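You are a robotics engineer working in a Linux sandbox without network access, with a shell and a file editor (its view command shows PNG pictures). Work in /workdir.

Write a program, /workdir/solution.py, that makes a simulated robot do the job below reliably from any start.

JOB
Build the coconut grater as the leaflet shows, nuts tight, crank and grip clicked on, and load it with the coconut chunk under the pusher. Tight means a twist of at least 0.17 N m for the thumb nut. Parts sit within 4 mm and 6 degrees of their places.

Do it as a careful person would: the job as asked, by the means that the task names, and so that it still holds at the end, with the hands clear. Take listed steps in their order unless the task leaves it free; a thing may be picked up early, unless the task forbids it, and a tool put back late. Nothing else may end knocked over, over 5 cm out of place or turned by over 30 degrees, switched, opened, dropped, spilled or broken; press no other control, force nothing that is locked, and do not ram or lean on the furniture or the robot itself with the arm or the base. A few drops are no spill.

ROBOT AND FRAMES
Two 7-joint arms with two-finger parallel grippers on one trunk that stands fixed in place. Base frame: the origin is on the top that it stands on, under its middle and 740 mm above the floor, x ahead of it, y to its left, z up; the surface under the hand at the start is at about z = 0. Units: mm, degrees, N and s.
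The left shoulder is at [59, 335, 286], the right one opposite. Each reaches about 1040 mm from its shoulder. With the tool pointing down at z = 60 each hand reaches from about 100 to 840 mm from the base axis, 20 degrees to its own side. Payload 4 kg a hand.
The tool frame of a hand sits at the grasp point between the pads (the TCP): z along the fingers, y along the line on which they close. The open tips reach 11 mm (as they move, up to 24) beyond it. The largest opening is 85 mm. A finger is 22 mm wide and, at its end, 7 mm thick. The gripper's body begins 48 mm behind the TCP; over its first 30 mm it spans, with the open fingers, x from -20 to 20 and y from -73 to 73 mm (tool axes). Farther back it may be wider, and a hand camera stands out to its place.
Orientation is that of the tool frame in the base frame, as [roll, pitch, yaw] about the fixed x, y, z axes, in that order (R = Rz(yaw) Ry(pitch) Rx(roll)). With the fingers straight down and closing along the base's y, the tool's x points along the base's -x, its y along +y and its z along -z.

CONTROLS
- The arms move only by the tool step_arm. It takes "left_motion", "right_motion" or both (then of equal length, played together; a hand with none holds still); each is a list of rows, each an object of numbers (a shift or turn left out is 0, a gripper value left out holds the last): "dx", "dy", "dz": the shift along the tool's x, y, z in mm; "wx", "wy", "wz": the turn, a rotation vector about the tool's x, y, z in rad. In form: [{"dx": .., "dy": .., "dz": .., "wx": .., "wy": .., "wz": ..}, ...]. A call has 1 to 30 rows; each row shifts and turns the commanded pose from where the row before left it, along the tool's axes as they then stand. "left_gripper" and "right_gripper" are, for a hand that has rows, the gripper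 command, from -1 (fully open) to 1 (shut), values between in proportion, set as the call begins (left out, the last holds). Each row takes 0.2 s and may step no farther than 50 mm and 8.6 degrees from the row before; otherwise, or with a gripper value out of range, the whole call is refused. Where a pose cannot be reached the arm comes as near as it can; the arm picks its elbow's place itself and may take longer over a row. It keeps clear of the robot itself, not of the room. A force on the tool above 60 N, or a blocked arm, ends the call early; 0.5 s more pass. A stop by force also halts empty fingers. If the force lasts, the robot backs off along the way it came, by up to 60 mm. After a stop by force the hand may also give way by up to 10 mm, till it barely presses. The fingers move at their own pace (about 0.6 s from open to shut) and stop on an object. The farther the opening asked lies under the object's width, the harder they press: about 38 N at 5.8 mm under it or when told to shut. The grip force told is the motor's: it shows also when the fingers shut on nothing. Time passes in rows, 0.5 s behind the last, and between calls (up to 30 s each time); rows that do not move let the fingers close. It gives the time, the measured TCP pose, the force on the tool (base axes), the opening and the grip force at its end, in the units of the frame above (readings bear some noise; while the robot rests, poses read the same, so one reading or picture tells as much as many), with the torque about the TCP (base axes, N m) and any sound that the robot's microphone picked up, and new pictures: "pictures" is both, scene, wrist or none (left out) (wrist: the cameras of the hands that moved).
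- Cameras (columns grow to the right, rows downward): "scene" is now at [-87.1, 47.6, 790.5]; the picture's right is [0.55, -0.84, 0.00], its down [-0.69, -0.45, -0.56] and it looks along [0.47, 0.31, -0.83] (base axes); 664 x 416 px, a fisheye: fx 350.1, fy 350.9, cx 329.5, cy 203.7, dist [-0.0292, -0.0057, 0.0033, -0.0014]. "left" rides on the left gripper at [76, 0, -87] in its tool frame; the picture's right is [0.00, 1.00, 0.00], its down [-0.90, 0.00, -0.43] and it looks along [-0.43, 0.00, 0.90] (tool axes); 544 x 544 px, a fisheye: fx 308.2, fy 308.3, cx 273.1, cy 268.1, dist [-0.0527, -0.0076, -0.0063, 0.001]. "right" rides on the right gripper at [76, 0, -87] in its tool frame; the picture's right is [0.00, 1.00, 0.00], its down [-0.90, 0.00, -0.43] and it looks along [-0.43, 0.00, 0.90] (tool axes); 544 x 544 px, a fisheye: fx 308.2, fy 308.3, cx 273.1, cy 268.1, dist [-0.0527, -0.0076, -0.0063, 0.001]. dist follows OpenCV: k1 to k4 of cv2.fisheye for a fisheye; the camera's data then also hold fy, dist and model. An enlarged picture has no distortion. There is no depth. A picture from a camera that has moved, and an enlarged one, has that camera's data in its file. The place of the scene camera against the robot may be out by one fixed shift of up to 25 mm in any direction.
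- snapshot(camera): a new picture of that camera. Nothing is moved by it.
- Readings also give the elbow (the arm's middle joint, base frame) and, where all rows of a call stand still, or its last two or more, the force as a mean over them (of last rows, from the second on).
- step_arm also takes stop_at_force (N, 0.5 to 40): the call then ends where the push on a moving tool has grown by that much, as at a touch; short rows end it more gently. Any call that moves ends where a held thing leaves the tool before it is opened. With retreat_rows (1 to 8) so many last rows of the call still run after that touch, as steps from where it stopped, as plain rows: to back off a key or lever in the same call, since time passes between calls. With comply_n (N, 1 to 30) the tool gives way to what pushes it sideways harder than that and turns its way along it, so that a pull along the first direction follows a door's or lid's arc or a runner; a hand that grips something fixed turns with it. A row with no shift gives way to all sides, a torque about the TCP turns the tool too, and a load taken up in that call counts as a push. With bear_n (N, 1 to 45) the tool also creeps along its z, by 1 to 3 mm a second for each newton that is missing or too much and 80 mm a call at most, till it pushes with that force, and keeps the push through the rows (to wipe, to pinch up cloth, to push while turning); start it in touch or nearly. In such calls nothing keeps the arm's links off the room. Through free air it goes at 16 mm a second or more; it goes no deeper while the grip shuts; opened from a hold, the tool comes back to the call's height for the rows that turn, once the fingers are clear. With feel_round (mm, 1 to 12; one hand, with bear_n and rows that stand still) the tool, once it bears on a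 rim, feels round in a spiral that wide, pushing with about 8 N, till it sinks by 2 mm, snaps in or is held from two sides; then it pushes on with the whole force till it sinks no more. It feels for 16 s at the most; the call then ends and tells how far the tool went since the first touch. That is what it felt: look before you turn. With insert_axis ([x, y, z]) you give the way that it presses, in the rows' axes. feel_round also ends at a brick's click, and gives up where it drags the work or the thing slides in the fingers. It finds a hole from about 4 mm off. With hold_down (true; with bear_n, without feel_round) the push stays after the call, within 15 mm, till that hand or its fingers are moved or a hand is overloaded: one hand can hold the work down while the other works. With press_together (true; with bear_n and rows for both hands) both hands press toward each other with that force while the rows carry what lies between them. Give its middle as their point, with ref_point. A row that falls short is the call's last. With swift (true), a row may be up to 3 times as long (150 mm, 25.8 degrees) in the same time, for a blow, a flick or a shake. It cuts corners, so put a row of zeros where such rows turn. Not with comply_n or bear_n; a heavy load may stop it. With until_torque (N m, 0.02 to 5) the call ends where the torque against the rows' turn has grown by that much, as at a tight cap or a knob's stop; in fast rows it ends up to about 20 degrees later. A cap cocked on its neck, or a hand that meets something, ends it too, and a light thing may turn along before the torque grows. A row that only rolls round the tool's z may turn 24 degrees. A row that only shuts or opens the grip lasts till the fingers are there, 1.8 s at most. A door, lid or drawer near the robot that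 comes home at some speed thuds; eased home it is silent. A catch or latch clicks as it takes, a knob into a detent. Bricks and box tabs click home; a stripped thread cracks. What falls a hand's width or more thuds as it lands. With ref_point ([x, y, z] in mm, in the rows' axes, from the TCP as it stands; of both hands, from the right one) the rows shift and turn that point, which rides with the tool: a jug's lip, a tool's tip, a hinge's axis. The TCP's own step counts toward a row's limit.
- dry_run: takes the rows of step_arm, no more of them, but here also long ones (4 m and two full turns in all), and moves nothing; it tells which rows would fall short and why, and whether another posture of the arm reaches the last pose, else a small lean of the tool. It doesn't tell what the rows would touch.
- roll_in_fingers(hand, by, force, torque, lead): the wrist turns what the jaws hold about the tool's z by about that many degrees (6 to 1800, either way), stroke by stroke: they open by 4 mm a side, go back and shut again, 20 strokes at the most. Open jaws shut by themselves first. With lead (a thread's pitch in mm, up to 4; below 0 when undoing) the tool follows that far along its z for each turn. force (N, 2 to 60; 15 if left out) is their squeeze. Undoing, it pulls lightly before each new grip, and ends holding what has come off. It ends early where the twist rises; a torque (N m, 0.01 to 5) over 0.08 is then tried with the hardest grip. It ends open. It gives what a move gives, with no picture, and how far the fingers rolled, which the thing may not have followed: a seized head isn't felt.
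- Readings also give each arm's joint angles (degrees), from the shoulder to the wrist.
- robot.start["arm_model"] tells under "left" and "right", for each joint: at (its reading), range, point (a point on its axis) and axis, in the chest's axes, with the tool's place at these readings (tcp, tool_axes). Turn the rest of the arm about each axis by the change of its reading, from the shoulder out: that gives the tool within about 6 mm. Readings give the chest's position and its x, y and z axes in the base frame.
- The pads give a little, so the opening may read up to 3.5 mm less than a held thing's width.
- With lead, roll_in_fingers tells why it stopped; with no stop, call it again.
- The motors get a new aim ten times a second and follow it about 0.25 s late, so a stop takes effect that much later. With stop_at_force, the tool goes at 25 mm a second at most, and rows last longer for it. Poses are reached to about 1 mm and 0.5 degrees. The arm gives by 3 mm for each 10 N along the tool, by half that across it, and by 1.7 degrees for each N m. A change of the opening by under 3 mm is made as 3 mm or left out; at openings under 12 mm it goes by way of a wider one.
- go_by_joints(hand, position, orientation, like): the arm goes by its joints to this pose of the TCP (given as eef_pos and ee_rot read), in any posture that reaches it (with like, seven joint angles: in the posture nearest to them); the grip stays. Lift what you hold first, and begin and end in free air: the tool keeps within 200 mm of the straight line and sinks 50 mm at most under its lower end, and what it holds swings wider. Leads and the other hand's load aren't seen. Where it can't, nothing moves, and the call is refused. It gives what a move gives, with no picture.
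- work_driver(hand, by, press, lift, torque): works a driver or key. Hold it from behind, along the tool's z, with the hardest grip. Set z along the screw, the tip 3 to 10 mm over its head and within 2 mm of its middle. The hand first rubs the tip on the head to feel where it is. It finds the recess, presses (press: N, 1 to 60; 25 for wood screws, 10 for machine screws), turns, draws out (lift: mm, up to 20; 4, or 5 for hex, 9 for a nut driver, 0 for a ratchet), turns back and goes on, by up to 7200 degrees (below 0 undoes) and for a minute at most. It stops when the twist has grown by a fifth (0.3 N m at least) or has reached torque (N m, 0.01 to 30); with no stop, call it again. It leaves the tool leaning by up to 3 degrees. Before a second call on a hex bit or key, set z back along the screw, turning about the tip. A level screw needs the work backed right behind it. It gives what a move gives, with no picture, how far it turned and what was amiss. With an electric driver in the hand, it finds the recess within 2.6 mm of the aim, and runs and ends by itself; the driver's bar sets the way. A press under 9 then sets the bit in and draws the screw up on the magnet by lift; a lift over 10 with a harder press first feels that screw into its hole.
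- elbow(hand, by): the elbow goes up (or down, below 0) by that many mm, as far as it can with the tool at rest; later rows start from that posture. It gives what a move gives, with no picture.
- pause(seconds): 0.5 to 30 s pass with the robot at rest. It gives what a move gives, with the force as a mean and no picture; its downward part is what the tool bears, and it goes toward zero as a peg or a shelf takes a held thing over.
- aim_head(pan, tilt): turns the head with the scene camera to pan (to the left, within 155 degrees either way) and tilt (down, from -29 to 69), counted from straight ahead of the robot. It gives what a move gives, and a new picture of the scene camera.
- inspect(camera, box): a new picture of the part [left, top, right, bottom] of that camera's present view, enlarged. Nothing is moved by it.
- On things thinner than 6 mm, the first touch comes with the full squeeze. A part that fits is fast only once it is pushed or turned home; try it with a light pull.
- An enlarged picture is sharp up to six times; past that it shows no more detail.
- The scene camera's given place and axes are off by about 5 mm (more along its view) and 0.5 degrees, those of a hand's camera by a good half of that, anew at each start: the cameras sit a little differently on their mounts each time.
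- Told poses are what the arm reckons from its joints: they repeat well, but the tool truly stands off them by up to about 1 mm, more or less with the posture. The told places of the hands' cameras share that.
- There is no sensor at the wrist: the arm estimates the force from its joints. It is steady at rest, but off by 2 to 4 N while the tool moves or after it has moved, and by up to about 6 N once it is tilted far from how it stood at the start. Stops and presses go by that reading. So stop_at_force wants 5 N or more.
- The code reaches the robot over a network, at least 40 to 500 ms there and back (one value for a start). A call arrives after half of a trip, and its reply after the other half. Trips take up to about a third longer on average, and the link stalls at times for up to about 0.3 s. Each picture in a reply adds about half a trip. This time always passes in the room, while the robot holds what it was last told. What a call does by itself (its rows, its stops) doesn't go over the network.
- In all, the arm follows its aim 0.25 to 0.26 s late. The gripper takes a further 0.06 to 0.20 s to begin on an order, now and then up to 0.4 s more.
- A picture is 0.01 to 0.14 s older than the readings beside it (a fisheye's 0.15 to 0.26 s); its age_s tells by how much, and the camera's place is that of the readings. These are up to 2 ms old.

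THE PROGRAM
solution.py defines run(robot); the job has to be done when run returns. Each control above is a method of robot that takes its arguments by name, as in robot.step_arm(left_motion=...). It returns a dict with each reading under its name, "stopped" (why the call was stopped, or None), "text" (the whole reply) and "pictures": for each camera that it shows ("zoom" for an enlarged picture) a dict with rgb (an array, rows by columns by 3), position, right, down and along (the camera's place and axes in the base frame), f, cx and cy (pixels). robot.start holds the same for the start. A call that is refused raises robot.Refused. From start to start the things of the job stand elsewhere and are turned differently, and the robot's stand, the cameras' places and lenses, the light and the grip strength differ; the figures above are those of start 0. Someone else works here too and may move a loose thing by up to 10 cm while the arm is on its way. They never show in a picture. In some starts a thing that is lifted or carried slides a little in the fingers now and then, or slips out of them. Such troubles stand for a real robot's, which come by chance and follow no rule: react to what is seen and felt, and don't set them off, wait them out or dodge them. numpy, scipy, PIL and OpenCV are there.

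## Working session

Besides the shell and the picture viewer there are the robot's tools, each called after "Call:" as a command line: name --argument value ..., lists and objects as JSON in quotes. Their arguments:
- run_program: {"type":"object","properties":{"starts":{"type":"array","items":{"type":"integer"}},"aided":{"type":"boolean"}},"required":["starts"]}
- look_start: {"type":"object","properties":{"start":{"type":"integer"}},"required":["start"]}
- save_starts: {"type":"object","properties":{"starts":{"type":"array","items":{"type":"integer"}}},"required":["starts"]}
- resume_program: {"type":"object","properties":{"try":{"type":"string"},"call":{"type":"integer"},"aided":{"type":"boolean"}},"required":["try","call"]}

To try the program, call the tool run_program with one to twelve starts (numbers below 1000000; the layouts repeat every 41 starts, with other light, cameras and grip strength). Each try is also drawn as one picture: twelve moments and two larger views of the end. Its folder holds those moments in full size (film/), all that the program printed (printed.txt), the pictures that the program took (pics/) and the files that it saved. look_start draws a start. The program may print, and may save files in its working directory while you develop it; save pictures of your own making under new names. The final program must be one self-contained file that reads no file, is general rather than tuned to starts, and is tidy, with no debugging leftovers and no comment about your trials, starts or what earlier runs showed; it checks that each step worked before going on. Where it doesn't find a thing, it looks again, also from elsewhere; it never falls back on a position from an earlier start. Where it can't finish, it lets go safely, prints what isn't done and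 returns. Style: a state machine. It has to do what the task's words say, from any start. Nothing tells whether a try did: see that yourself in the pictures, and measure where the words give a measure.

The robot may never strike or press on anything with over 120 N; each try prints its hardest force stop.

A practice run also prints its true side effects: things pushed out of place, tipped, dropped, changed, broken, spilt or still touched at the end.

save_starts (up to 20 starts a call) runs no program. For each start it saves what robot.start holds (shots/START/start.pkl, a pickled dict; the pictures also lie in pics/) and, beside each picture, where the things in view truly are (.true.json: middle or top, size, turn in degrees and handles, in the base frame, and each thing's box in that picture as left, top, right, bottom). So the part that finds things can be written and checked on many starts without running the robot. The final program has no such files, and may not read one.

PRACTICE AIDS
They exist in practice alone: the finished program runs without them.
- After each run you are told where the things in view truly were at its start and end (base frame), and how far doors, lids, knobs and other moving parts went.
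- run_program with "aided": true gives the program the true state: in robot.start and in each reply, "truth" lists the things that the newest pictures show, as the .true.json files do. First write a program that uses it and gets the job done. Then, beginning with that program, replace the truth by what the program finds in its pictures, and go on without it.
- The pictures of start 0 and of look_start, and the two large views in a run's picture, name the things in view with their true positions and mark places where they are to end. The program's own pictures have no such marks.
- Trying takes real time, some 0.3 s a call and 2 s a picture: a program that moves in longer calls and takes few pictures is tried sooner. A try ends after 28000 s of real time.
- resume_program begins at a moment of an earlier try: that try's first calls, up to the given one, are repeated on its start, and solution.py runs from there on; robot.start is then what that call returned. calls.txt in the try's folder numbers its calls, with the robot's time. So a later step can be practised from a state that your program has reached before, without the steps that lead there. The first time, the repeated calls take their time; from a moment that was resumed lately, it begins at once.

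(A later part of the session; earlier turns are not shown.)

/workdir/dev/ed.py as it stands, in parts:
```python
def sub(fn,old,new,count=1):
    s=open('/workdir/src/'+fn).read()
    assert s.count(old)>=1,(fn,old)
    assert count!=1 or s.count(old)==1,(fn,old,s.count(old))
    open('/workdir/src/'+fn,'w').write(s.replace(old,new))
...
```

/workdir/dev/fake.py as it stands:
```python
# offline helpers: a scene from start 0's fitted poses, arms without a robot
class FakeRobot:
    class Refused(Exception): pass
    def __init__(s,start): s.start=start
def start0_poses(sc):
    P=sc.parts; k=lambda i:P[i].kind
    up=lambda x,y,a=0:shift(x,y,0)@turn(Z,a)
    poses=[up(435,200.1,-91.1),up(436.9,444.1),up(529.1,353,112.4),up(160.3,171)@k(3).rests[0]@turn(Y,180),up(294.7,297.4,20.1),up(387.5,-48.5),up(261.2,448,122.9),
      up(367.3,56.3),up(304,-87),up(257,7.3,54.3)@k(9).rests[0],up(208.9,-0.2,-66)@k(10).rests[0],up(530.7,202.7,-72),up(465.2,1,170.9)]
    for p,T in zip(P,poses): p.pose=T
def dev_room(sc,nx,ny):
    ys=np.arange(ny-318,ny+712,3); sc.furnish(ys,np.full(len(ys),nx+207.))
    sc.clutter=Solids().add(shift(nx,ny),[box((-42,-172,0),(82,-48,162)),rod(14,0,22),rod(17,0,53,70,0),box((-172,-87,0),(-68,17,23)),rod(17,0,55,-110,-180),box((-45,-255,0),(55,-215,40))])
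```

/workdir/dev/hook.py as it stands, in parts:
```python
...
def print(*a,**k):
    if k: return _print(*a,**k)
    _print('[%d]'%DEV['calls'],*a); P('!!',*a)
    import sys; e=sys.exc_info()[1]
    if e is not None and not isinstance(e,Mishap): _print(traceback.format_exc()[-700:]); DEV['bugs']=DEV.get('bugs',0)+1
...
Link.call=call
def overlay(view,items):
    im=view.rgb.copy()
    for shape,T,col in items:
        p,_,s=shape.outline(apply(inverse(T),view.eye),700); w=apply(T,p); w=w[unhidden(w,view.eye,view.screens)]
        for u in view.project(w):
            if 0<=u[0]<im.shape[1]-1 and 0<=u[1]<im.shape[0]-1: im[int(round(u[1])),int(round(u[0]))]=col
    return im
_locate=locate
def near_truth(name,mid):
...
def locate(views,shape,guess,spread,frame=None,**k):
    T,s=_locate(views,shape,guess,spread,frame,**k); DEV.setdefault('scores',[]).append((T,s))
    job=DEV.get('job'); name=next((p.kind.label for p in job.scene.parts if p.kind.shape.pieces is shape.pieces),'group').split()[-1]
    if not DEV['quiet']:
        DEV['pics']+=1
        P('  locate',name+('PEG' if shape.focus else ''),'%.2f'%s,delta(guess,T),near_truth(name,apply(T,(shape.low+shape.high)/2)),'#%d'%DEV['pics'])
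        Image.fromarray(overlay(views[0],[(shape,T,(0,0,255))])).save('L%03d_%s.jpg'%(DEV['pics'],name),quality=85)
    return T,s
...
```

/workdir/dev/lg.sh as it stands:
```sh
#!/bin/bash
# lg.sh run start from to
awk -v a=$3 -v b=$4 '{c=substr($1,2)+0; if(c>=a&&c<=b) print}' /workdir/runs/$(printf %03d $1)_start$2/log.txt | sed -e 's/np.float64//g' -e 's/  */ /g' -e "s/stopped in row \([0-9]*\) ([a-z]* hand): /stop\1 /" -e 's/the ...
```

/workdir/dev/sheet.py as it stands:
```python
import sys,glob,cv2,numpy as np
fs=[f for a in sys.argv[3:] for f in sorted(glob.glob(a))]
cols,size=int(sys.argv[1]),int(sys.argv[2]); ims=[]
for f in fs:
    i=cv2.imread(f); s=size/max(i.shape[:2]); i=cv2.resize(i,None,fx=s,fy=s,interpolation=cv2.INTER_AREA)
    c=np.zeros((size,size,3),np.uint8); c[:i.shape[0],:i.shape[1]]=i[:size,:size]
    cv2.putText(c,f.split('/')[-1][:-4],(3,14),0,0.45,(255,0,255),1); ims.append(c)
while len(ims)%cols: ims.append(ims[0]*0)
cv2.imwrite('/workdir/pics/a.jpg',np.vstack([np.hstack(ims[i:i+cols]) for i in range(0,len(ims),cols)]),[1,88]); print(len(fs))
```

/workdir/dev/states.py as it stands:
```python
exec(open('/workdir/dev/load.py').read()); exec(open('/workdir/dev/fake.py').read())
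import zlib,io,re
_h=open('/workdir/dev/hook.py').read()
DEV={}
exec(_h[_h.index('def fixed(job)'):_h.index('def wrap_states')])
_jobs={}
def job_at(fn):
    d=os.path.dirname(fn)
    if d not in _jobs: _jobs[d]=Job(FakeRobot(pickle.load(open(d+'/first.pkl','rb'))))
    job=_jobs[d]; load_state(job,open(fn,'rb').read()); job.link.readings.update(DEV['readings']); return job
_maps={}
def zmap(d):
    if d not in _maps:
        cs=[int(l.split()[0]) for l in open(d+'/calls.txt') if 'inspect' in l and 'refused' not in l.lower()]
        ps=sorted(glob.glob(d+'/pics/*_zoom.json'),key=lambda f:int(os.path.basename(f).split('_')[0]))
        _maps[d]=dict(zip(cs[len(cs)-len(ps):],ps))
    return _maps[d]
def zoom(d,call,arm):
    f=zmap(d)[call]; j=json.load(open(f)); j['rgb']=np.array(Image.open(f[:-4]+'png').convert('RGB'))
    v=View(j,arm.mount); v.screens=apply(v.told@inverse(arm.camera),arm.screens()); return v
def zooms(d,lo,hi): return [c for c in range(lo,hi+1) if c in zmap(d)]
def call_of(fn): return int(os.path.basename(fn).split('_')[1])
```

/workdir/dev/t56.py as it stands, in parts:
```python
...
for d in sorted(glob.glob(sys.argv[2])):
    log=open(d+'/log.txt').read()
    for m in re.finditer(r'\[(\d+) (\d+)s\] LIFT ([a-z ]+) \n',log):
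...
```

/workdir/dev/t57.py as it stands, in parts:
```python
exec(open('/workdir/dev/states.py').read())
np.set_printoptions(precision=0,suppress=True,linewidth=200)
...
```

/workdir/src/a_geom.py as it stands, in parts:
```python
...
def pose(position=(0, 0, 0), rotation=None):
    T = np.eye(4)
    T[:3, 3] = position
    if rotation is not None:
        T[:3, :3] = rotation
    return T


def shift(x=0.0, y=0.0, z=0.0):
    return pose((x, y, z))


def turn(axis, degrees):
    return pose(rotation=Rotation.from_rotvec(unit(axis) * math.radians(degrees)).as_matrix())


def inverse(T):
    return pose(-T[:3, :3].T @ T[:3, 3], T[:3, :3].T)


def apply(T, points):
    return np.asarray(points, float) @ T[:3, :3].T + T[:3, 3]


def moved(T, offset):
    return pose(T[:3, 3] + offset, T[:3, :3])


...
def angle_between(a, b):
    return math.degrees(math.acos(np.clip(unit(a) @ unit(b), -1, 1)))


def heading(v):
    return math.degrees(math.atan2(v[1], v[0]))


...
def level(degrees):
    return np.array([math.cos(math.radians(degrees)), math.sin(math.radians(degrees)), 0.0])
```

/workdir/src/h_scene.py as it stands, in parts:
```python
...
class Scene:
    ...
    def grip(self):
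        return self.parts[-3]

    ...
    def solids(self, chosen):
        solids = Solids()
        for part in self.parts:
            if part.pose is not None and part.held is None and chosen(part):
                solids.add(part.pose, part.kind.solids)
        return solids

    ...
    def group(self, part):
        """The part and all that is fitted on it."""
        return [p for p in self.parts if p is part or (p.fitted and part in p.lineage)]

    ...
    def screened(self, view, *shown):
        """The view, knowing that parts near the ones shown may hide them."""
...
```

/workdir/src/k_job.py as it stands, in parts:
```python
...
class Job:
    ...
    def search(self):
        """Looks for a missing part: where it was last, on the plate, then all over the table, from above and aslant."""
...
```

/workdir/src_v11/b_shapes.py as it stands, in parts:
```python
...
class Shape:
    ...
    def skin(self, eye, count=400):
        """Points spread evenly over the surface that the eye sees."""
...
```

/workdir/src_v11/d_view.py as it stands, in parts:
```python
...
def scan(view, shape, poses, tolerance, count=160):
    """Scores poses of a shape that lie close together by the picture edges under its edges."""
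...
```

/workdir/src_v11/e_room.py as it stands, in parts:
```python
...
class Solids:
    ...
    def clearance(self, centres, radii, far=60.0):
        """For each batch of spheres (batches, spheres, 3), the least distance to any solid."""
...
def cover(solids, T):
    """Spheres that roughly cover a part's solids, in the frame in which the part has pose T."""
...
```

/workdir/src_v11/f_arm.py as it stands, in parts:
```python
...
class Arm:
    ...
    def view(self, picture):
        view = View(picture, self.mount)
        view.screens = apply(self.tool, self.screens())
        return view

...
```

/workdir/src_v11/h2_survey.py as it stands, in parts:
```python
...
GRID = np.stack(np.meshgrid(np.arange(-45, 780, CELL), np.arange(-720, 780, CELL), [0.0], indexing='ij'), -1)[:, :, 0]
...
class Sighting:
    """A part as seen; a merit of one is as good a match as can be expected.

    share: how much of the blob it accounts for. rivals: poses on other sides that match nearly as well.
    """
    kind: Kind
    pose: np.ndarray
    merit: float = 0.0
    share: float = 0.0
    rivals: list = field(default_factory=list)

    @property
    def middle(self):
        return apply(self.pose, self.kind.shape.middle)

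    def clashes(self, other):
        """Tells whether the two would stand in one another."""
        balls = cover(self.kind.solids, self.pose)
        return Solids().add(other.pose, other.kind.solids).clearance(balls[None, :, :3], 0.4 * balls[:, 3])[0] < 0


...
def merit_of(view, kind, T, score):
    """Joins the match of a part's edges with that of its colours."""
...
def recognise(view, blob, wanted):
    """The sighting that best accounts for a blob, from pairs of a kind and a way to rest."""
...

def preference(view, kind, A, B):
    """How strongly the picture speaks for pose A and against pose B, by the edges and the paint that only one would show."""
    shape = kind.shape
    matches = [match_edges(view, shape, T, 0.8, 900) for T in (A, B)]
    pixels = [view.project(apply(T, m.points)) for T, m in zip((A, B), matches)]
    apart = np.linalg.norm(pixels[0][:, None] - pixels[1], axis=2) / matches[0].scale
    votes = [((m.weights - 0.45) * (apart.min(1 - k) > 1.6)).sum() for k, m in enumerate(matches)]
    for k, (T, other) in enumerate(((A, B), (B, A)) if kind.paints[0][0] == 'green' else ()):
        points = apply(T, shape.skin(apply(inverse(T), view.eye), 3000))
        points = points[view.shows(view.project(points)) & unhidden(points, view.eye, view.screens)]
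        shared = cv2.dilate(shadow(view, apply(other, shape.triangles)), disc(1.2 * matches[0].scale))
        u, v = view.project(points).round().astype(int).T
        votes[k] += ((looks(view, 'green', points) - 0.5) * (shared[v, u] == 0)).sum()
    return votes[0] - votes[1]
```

```bash
cd /workdir && export OMP_NUM_THREADS=1 && dev/lg.sh 49 16 556 640 150 | grep -v " go " | head -70; ls runs/049_start16/state_05[5-9]* runs/049_start16/state_06*
```

```text
[556 1167s] INSERT crank grip 
[557 1169s] lag [ 0.2 0. -0. ] -0.4 0.2 deg
[557 1169s] step right 6 {} [416.7, 91.6, 96.9] F [-0.3, -0.4, 1.3] w 0.0 23.6 ['stop6 the held thing left the tool; the commanded pose is now the']
[557 1169s] !! insert: the right arm did not get through
[557 1169s] RECOVER crank grip 
[559 1174s] step right 14 {'t_force': 25} [434.0, 92.2, 161.7] F [-0.9, -0.6, 1.8] w 34.8 0.1 
[562 1182s] step left 22 {'t_force': 25} [409.5, 253.5, 312.9] F [0.4, -0.6, 0.8] w 61.2 0.1 
[562 1182s] CHOOSE 
[562 1182s] SEARCH 
[568 1199s] blob [ 381. -125.] 110 grip 0.44 err[ -12.3 -257.6 -8.6] y153.0 t123 #161
[569 1199s] blob [400. 114.] 23 grip 0.73 err[ 0.1 -0.9 -8.5] y153.0 t123 #162
[572 1203s] blob [ 452. -125.] 134 grip 0.44 err[ 53. -254.8 -8.5] y153.0 t123 #163
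[573 1203s] blob [ 380. -123.] 105 grip 0.47 err[ -20. -251. -8.5] y153.0 t123 #164
[574 1203s] blob [390. 120.] 64 grip 0.74 err[ 0.4 1.6 -8.4] y153.0 t123 #165
[586 1226s] blob [ 400. -243.] 2066 grip 0.13 err[ 46.1 -415.2 -8.6] y153.0 t123 #166
[587 1226s] blob [ 252. -163.] 1457 grip 0.11 err[ -84.6 -314. 2.6] y153.0 t123 #167
[588 1226s] blob [ 451. -123.] 127 grip 0.42 err[ 51.3 -257.7 -8.6] y153.0 t123 #168
[589 1226s] blob [ 380. -123.] 107 grip 0.51 err[ -19. -253.5 -8.6] y153.0 t123 #169
[590 1226s] blob [388. 120.] 70 grip 0.81 err[-0.6 1.8 -8.4] y153.0 t123 #170
[596 1240s] blob [ 265. -164.] 1413 grip 0.03 err[-172.7 -314.6 2.5] y153.0 t123 #171
[597 1240s] blob [ 383. -124.] 115 grip 0.54 err[ -5.7 -241. -8.5] y153.0 t123 #172
[612 1272s] blob [ 395. -231.] 2356 grip 0.30 err[ 58.3 -428. 2.6] y153.0 t123 #173
[613 1272s] blob [ 252. -153.] 1548 grip 0.04 err[-104.3 -252.2 -8.5] y153.0 t123 #174
[614 1272s] blob [ 382. -358.] 275 grip 0.40 err[ 17. -495. -8.5] y153.0 t123 #175
[615 1272s] blob [ 262. -304.] 194 grip 0.44 err[-124.7 -427. 2.5] y153.0 t123 #176
[616 1272s] blob [ 451. -115.] 159 grip 0.24 err[ 57.1 -245.2 2.6] y153.0 t123 #177
[617 1272s] blob [ 379. -118.] 117 grip 0.34 err[ -14.4 -234.7 -8.5] y153.0 t123 #178
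[627 1303s] blob [ 265. -153.] 1447 grip 0.04 err[ -99.2 -326.4 2.5] y153.0 t123 #179
[628 1303s] blob [ 395. -360.] 354 grip 0.45 err[ -42.5 -494.7 -8.6] y153.0 t123 #180
[629 1303s] blob [ 274. -305.] 162 grip 0.44 err[-118.8 -430.8 2.5] y153.0 t123 #181
[632 1309s] blob [398. 119.] 43 grip 0.75 err[-0.6 1.7 -8.4] y153.0 t123 #182
[635 1313s] blob [ 394. -243.] 2335 grip 0.62 err[ 59.1 -321.2 -8.5] y153.0 t123 #183
[636 1313s] blob [ 252. -156.] 1395 grip 0.02 err[ -97.2 -311.3 -8.5] y153.0 t123 #184
[637 1313s] blob [ 452. -121.] 119 grip 0.41 err[ 70.6 -248.1 -8.5] y153.0 t123 #185
[638 1313s] blob [ 380. -120.] 106 grip 0.46 err[ -20. -251.5 -8.5] y153.0 t123 #186
[639 1313s] blob [395. 117.] 69 grip 0.65 err[-0. -2.9 -8.5] y153.0 t123 #187
runs/049_start16/state_0551_ALIGN.pkl
runs/049_start16/state_0556_INSERT.pkl
runs/049_start16/state_0557_RECOVER.pkl
runs/049_start16/state_0562_CHOOSE.pkl
runs/049_start16/state_0562_SEARCH.pkl
runs/049_start16/state_0651_CHOOSE.pkl
runs/049_start16/state_0657_RECOVER.pkl
runs/049_start16/state_0658_CHOOSE.pkl
runs/049_start16/state_0658_SEARCH.pkl
```

```bash
cd /workdir && python3 dev/sheet.py 4 380 runs/049_start16/R162* runs/049_start16/R165* runs/049_start16/R170* runs/049_start16/R182*
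```

```text
4
```

View /workdir/pics/a.jpg

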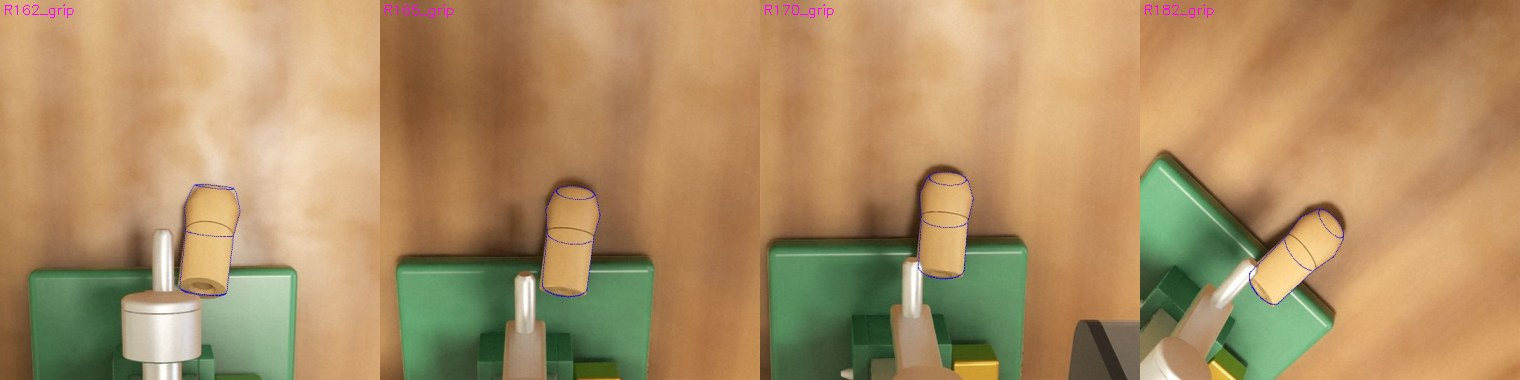

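```bash
cd /workdir && sed -n 60,154p src/b_shapes.py
```

```text
def mark(centre, normal, radius):
    """A circle drawn on a surface: the rim of a hole."""
    T = pose(centre) @ swing(Z, normal)
    points = apply(T, [radius * level(a) for a in range(0, 361, 20)])
    lines = [(a, b, unit(normal)) for a, b in zip(points, points[1:])]
    return Piece(np.zeros((0, 3)), np.zeros((0, 3), int), lines)


def seam(radius, z):
    """A line drawn round a turned surface."""
    lines = [(radius * level(a) + z * Z, radius * level(a + 15) + z * Z, level(a + 7.5)) for a in range(0, 360, 15)]
    return Piece(np.zeros((0, 3)), np.zeros((0, 3), int), lines)


def unhidden(points, eye, triangles):
    """Tells which points no triangle hides from the eye."""
    seen = np.ones(len(points), bool)
    if not len(points) or not len(triangles):
        return seen
    a, b, c = (triangles - eye).transpose(1, 0, 2)
    volume = np.einsum('ij,ij->i', a, np.cross(b, c))
    a, b, c, volume = (v[volume < 0] for v in (a, b, c, volume))
    rays = points - eye
    rays = (rays * (1 - 0.6 / np.linalg.norm(rays, axis=1, keepdims=True))).astype(np.float32)
    sides = [rays @ (np.cross(p, q) / volume[:, None]).T.astype(np.float32) for p, q in ((a, b), (b, c), (c, a))]
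    inside = (sides[0] >= 0) & (sides[1] >= 0) & (sides[2] >= 0) & (sides[0] + sides[1] + sides[2] > 1)
    return ~inside.any(1)


class Shape:
    CREASE = math.cos(math.radians(32))

    def __init__(self, pieces):
        self.pieces = pieces
        ends, normals, marked = [], [], []
        for piece in pieces:
            v, f = piece.vertices, piece.faces
            face_normals = unit(np.cross(v[f[:, 1]] - v[f[:, 0]], v[f[:, 2]] - v[f[:, 0]]))
            sides = {}
            for face, n in zip(f.tolist(), face_normals):
                for k in range(3):
                    sides.setdefault(tuple(sorted((face[k], face[k - 1]))), []).append(n)
            for (i, j), n in sides.items():
                ends.append((v[i], v[j]))
                normals.append((n[0], n[-1]))
                marked.append(False)
            for a, b, n in piece.lines:
                ends.append((a, b))
                normals.append((n, n))
                marked.append(True)
        self.ends, self.normals, self.marked = np.array(ends), np.array(normals), np.array(marked)
        self.bend = np.einsum('ij,ij->i', self.normals[:, 0], self.normals[:, 1])
        self.lengths = np.linalg.norm(self.ends[:, 1] - self.ends[:, 0], axis=1)
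        self.triangles = np.concatenate([p.vertices[p.faces] for p in pieces])
        self.corners = np.unique(self.triangles.reshape(-1, 3).round(2), axis=0)
        self.low, self.high = self.corners.min(0), self.corners.max(0)
        self.middle = (self.low + self.high) / 2
        self.radius = np.linalg.norm(self.corners - self.middle, axis=1).max()
        self.focus = None

    def about(self, centre, radius):
        """The same shape, of which only the edges near a point are looked for."""
        twin = copy.copy(self)
        twin.middle, twin.focus = np.array(centre, float), radius
        return twin

    def skin(self, eye, count=400):
        """Points spread evenly over the surface that the eye sees."""
        a, b, c = self.triangles.transpose(1, 0, 2)
        run = np.cumsum(np.maximum((np.cross(b - a, c - a) * unit(eye - a)).sum(1), 0))
        faces = np.searchsorted(run, (np.arange(count) + 0.5) * run[-1] / count)
        shares = np.random.default_rng(0).dirichlet((1, 1, 1), count)
        points = np.einsum('ij,ijk->ik', shares, self.triangles[faces])
        return points[unhidden(points, eye, self.triangles)]

    def outline(self, eye, count):
        """About count points on the edges seen from the eye: points, directions, on the silhouette."""
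        facing = np.einsum('ikj,ij->ik', self.normals, unit(eye - self.ends.mean(1)))
        front = facing > 0
        silhouette = (front[:, 0] != front[:, 1]) & (self.bend < 0.9999)
        inner = front.all(1) & ((self.bend < self.CREASE) | (self.marked & (facing[:, 0] > 0.3)))
        edges = np.flatnonzero(silhouette | inner)
        run = np.cumsum(self.lengths[edges])
        count = count if self.focus is None else math.ceil(run[-1] * 30 / self.focus)
        along = (np.arange(count) + 0.5) * run[-1] / count
        k = np.searchsorted(run, along)
        edges = edges[k]
        t = (run[k] - along) / self.lengths[edges]
        a, b = self.ends[edges, 0], self.ends[edges, 1]
        points = a + t[:, None] * (b - a)
        seen = np.linalg.norm(points - self.middle, axis=1) < (self.focus or np.inf)
        seen[seen] = unhidden(points[seen], eye, self.triangles)
        return points[seen], unit(b - a)[seen], silhouette[edges][seen]
```

```bash
cd /workdir && export OMP_NUM_THREADS=1 && cat > /tmp/ed3.py <<'EOF'
exec(open('/workdir/dev/ed.py').read())
sub('h2_survey.py','''    share: how much of the blob it accounts for. rivals: poses on other sides that match nearly as well.
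    """''','''    share: how much of the blob it accounts for. rivals: poses on other sides that match nearly as well.
    propped: whether it leans or lies on something other than the table.
    """''')
sub('h2_survey.py','''    rivals: list = field(default_factory=list)

    @property
    def middle(self):
        return apply(self.pose, self.kind.shape.middle)
''','''    rivals: list = field(default_factory=list)
    propped: bool = False

    @property
    def middle(self):
        return apply(self.pose, self.kind.shape.middle)
''')
sub('h2_survey.py','''def preference(view, kind, A, B):''','''def prop_up(view, sighting, supports):
    """The sighting, or a better one in which its part leans or lies on the supports that it touches."""
    kind, middle = sighting.kind, sighting.middle
    balls = cover(kind.solids, sighting.pose)
    if supports.clearance(balls[None, :, :3], balls[:, 3])[0] > 3:
        return sighting
    rises = np.arange(-12, 70, 1.5)[:, None] * (view.eye - middle) / (view.eye - middle)[2]
    nudges = np.array([shift(x, y) for x in range(-9, 10, 3) for y in range(-9, 10, 3)])
    tried = []
    for way, tilt in [(0, 0)] + [(way, tilt) for way in range(0, 360, 30) for tilt in (10, 20, 32, 45)]:
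        T = pose(middle) @ turn(level(way), tilt) @ pose(-middle) @ sighting.pose
        under = apply(T, kind.shape.skin(apply(inverse(T), middle - 1000 * Z))) + rises[:, None]
        free = np.minimum(supports.clearance(under, np.zeros(under.shape[1])), under[..., 2].min(1)) > -1.5
        poses = nudges @ moved(T, rises[free.argmax()])
        merits = scan(view, kind.shape, poses, 1.8)
        tried.append((merits.max(), poses[merits.argmax()]))
    tried.sort(key=lambda entry: -entry[0])
    T, score = max((locate([view], kind.shape, T, (1.5, 1.5, 2, 5, 5, 5), seeds=1) for _, T in tried[:6]), key=lambda r: r[1])
    better = Sighting(kind, T, merit_of(view, kind, T, score), sighting.share, propped=True)
    return better if better.merit > sighting.merit + 0.08 else sighting


def preference(view, kind, A, B):''')
EOF
python3 /tmp/ed3.py; cat > dev/t58.py <<'EOF'
exec(open('/workdir/dev/states.py').read())
np.set_printoptions(precision=1,suppress=True,linewidth=200)
_h=open('/workdir/dev/hook.py').read(); exec(_h[_h.index('def overlay'):_h.index('_locate=locate')])
d='runs/049_start16'; job=job_at(d+'/state_0562_SEARCH.pkl'); sc=job.scene; grip=sc.grip
tr=[t for t in job_at(d+'/state_0651_CHOOSE.pkl').link.readings['truth'] if 'grip' in t['name']]; print(tr)
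job=job_at(d+'/state_0562_SEARCH.pkl'); sc=job.scene; grip=sc.grip
log=open(d+'/log.txt').read(); views=[]; ims=[]
for c in (569,574,590,632,639):
    for arm in job.arms:
        j=json.load(open(zmap(d)[c]))
    arm=job.arms[1]; v=zoom(d,c,arm); views.append(v)
    m=re.search(r'\[%d \d+s\]\s+blob \[ *([-\d.]+) +([-\d.]+)\]'%c,log); c0=np.array([float(m.group(1)),float(m.group(2)),0])
    blob=GRID[np.linalg.norm(GRID-c0,axis=2)<12]
    s=recognise(v,blob,[(grip.kind,r) for r in grip.kind.rests]); t=time.time()
    p=prop_up(sc.screened(v,grip),s,sc.solids(lambda p:p.known))
    print(c,'%.2f'%s.merit,'-> %.2f'%p.merit,p.middle,'tilt %.0f'%angle_between(p.pose[:3,2],Z),'yaw %.0f'%heading(p.pose[:3,2]),'clash',[q.kind.label for q in sc.parts if q.known and p.clashes(q)],'%.1fs'%(time.time()-t))
    Image.fromarray(overlay(v,[(grip.kind.shape,p.pose,(0,0,255))])).save('/tmp/P%d.jpg'%c)
T,s=locate(views[1:4:2],grip.kind.shape,p.pose,(2,2,3,4,4,4)); print(s,apply(T,grip.kind.shape.middle),angle_between(T[:3,2],Z),heading(T[:3,2]))
EOF
python3 dev/t58.py
```

```text
[{'name': 'crank grip', 'centre': [391.0, 128.0, 20.0], 'size': [24.0, 24.0, 45.0], 'yaw': 153.0, 'tilt': 123, 'foot_top_z': [-6.0, 46.0]}]
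569 0.65 -> 1.13 [391.1 123.   19.6] tilt 120 yaw -99 clash [] 1.2s
574 0.47 -> 0.68 [391.7 122.3  23. ] tilt 48 yaw 82 clash [] 1.1s
590 0.80 -> 0.94 [390.3 125.6  20.5] tilt 123 yaw -98 clash [] 1.1s
632 0.67 -> 0.95 [394.1 121.1  21.8] tilt 123 yaw -98 clash [] 1.1s
639 0.63 -> 1.04 [393.7 127.3  19.7] tilt 125 yaw -99 clash [] 1.1s
0.5867606997489929 [391.8 122.1  22.1] 123.39320751167931 -99.43121738808318
```

```bash
cd /workdir && python3 dev/sheet.py 4 380 /tmp/P569.jpg /tmp/P590.jpg /tmp/P632.jpg /tmp/P639.jpg; grep -n "^\[\(56[4-9]\|57[0-4]\|58[0-9]\|63[0-9]\) " runs/049_start16/log.txt | grep " go " | cut -c1-100; python3 -c "
import json,glob
exec(open('dev/states.py').read())
d='runs/049_start16'
for c in (569,574,590,632,639):
    j=json.load(open(zmap(d)[c])); print(c,{k:j[k] for k in j if k in('camera','position','name','of')})
"
```

```text
4
569 {'position': [412.5, 86.4, 440.1]}
574 {'position': [413.1, -21.9, 426.0]}
590 {'position': [448.5, -39.7, 450.3]}
632 {'position': [448.2, -13.1, 392.5]}
639 {'position': [448.9, -151.4, 435.0]}
```

View /workdir/pics/a.jpg

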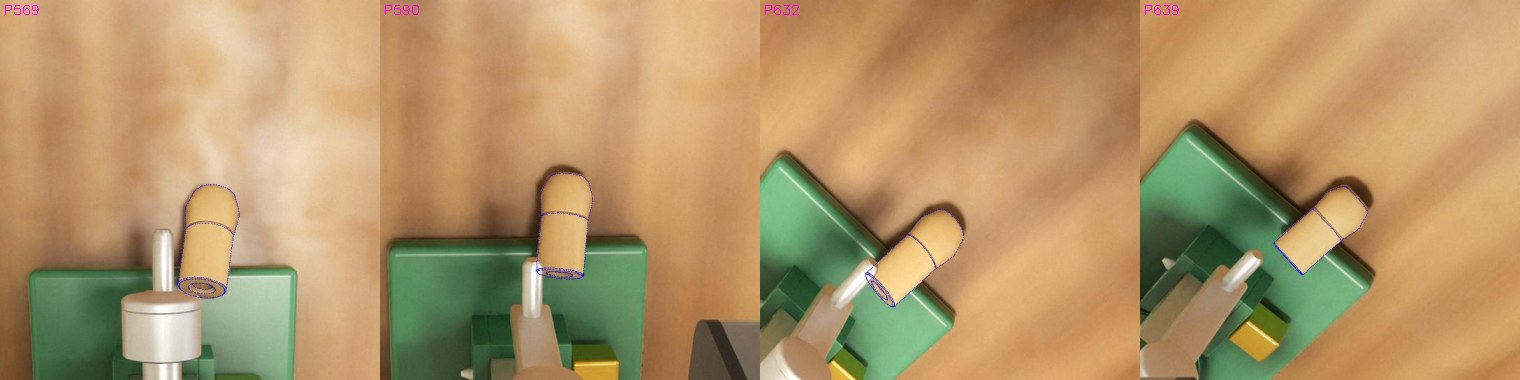

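```bash
cd /workdir && export OMP_NUM_THREADS=1 && sed -i 's/arm=job.arms\[1\]; v=zoom/arm=job.arms[0]; v=zoom/' dev/t58.py && python3 dev/t58.py; cat > dev/t59.py <<'EOF'
exec(open('/workdir/dev/states.py').read())
np.set_printoptions(precision=0,suppress=True,linewidth=220)
job=job_at(sys.argv[1]); sc=job.scene
part=sc.due; print(part.kind.label,part.middle)
for t in job.link.readings.get('truth',[]):
    if np.linalg.norm(np.array(t['centre'][:2])-part.middle[:2])<220: print(t)
H=sc.heights; cells=GRID[::3,::3]
i=np.flatnonzero(abs(cells[:,0,0]-part.middle[0])<150); j=np.flatnonzero(abs(cells[0,:,1]-part.middle[1])<190)
print('    ',''.join('%4d'%y if k%2==0 else '' for k,y in enumerate(cells[0,j[::-1],1])))
for a in i[::-1]: print('%4d'%cells[a,0,0],' ',''.join('%2d'%(h/12) if h else ' .' for h in H[a,j[::-1]]))
for T,h,r in sc.clutter.entries: print(T[:3,3]-h,T[:3,3]+h)
EOF
python3 dev/t59.py runs/049_start18/state_0629_CHOOSE.pkl
```

```text
[{'name': 'crank grip', 'centre': [391.0, 128.0, 20.0], 'size': [24.0, 24.0, 45.0], 'yaw': 153.0, 'tilt': 123, 'foot_top_z': [-6.0, 46.0]}]
569 0.73 -> 1.11 [391.6 127.   17.7] tilt 123 yaw -99 clash [] 1.2s
574 0.51 -> 0.51 [390.6 114.3  22.5] tilt 0 yaw 0 clash [] 0.0s
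590 0.81 -> 1.10 [391.5 127.4  18.5] tilt 123 yaw -99 clash [] 1.1s
632 0.75 -> 1.07 [391.7 127.3  19. ] tilt 122 yaw -98 clash [] 1.0s
639 0.65 -> 1.22 [391.6 127.3  19.1] tilt 119 yaw -98 clash [] 1.0s
0.8130578398704529 [392.  126.8  20.2] 121.67386656648283 -98.60046904032585
crank grip [ 353. -158.   11.]
{'name': 'wooden pusher', 'centre': [200.0, -49.0, 35.0], 'size': [32.0, 32.0, 69.0], 'yaw': -148.0, 'tilt': 0, 'foot_top_z': [0.0, 69.0]}
{'name': 'crank grip', 'centre': [353.0, -156.0, 11.0], 'size': [24.0, 24.0, 45.0], 'yaw': -4.0, 'tilt': 87, 'foot_top_z': [-6.0, 29.0]}
{'name': 'rusty cone', 'centre': [450.0, -170.0, 26.0], 'size': [32.0, 30.0, 52.0], 'yaw': -90.0, 'tilt': 0, 'foot_top_z': [0.0, 52.0]}
{'name': 'brass top nut', 'centre': [380.0, -170.0, 11.0], 'size': [27.0, 26.0, 21.0], 'yaw': -90.0, 'tilt': 0, 'foot_top_z': [0.0, 21.0]}
{'name': 'pimento mill', 'centre': [400.0, -280.0, 81.0], 'size': [120.0, 120.0, 161.0], 'yaw': -90.0, 'tilt': 0, 'foot_top_z': [0.0, 161.0]}
       27   9  -9 -27 -45 -63 -81 -99-117-135-153-171-189-207-225-243-261-279-297-315-333
 495    . . . . . . . . . . . . . . . . . . . . . . . . . . . . . . . . . . . . . . . . . .
 486    . . . . . . . . . . . . . . . . . . . . . . . . . . . . . . . . . . . . . . . . . .
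 477    . . . . . . . . . . . . . . . . . . . . . . . . . . . . . . . . . . . . . . . . . .
 468    . . . . . . . . . . . . . . . . . . . . . . 3 2 . . . . . . 1 . 3 3 3 2 1 1 2 3 3 3
 459    . . . . . . . . . . . . . . . . . . . . . 4 5 4 2 . . 1 2 2 6 6 6 6 8 8 8 8 7 6 5 5
 450    . . . . . . . . . . . . . . . . . . . . 2 5 6 5 3 . . 3 3 8 8 8 8 9 9 9 9 9 9 7 6 6
 441    . . . . . . . . . . . . . . . . . . . . 3 5 6 5 3 . . 4 8 9 9 9101010101010 9 7 7 7
 432    . . . . . . . . . . . . . . . . . . . . . 3 3 2 . . . . 810101011111111101010 9 9 8
 423    . . . . . . . . . . . . . . . . . . . . . . . . . . . . 81112121212121111111010 9 7
 414    . . . . . . . . . . . . . . . . . . . . . . . . . . . . 91113131312121211121110 9 8
 405    . . . . . . . . . . . . . . . . . . . . . . . . . . . . 81114141313121413121010 9 8
 396    . . . . . . . . . . . . . . . . . . . . . . 1 1 . . . .141113141415151411111211 9 8
 387    . . . . . . . . . . . . . . . . . . . . . . . . 1 . . 5 81113151516151414131211 9 8
 378    . . . . . . . . . . . . . . . . . . . . . . . . . . . 5 81213151616161514131210 9 8
 369    . . . . . . . . . . . . . . . . . . . . . . . . . . . . 9 9141516171515141310 9 9 7
 360    . . . . . . . . . . . . . . . . . . . . . . . . . . . . 8 9131414131312121110 9 8 7
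 351    . . . . . . . . . . . . . . . . . . . . . . . . . . . . 6 91214101010101010 9 9 8 6
 342    . . . . . . . . . . . . . . . . . . . . . . . . . . . . 5 91217 7 7 7 7 7 7 7 7 7 2
 333    . . . . . . . . . . . . . . . . . . . . . . . . . . . . . 713 . 4 . 4 . 4 4 4 4 3 .
 324    . . . . . . . . . . . . . . . . . . . . . . . . . . . . . . . . . . . . . . . . . .
 315    . . . . . . . . . . . . . . . . . . . . . . 2 1 1 2 2 2 2 . . . . . . . . . . . . .
 306    . . . . . . . . . . . . . . . . . . . . . 4 5 5 5 5 5 5 4 5 4 3 2 . . . . . . . . .
 297    . . . . . . . . . . . . . . . . . . . . . 5 7 7 7 7 7 6 7 6 5 4 3 . . . . . . . . .
 288    . . . . . . . . . . . . . . . . . . . . 3 5 7 9 9 9 9 9 8 7 6 5 3 . . . . . . . . 1
 279    . . . . . . . . . . . . . . . . . . . . 3 5 7 91011121110 9 7 5 3 . . . . . . . . 3
 270    . . . . . . . . . . . . . . . . . . . . 3 5 7 91011121211 9 7 5 3 . . . . . . . 2 6
 261    . . . . . . . . . . . . . . . . . . . . 3 5 7 91011111111 9 7 5 3 . . . . . . . . 5
 252    . . . . . . . . . . . . . . . . . . . . 3 5 8 8 910101010 9 7 5 3 . . . . . . . . .
 243    . . . . . . . . . . . . . . . . . . . . 3 5 8 8 9 9 9 9 8 8 7 5 3 . . . . . . . . .
 234    . . . . . . . . . . . . . . . . . . . . 3 7 7 7 7 7 7 7 7 7 6 5 3 . . . . . . . . .
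 225    . . . . . . . . . . . . . . . . . . . . 5 5 6 7 6 6 6 6 6 6 5 5 3 . . . . . . . . .
 216    . . . . . . . . . . . . . . . . . . . . . 4 4 4 4 5 4 4 5 5 4 4 2 . . . . . . . . .
 207    . . . . . . . . . . . . . . . . . . . . . . 3 3 3 3 3 3 3 3 3 3 . . . . . . . . . .
[ 199. -269.    0.] [ 323. -145.   40.]
[ 244. -377.    0.] [ 296. -334.   40.]
[ 325. -431.    0.] [ 440. -388.   40.]
[ 325. -368.    0.] [ 476. -208.   40.]
[ 424. -197.    0.] [ 476. -145.   40.]
[ 208. -260.   40.] [ 314. -154.   90.]
[ 253. -368.   40.] [ 287. -334.   76.]
[ 325. -368.   40.] [ 467. -208.   90.]
[ 388. -413.   40.] [ 431. -388.   64.]
[ 433. -188.   40.] [ 467. -154.   76.]
[ 235. -242.   90.] [ 296. -163.  136.]
[ 334. -359.   90.] [ 467. -217.  179.]
```

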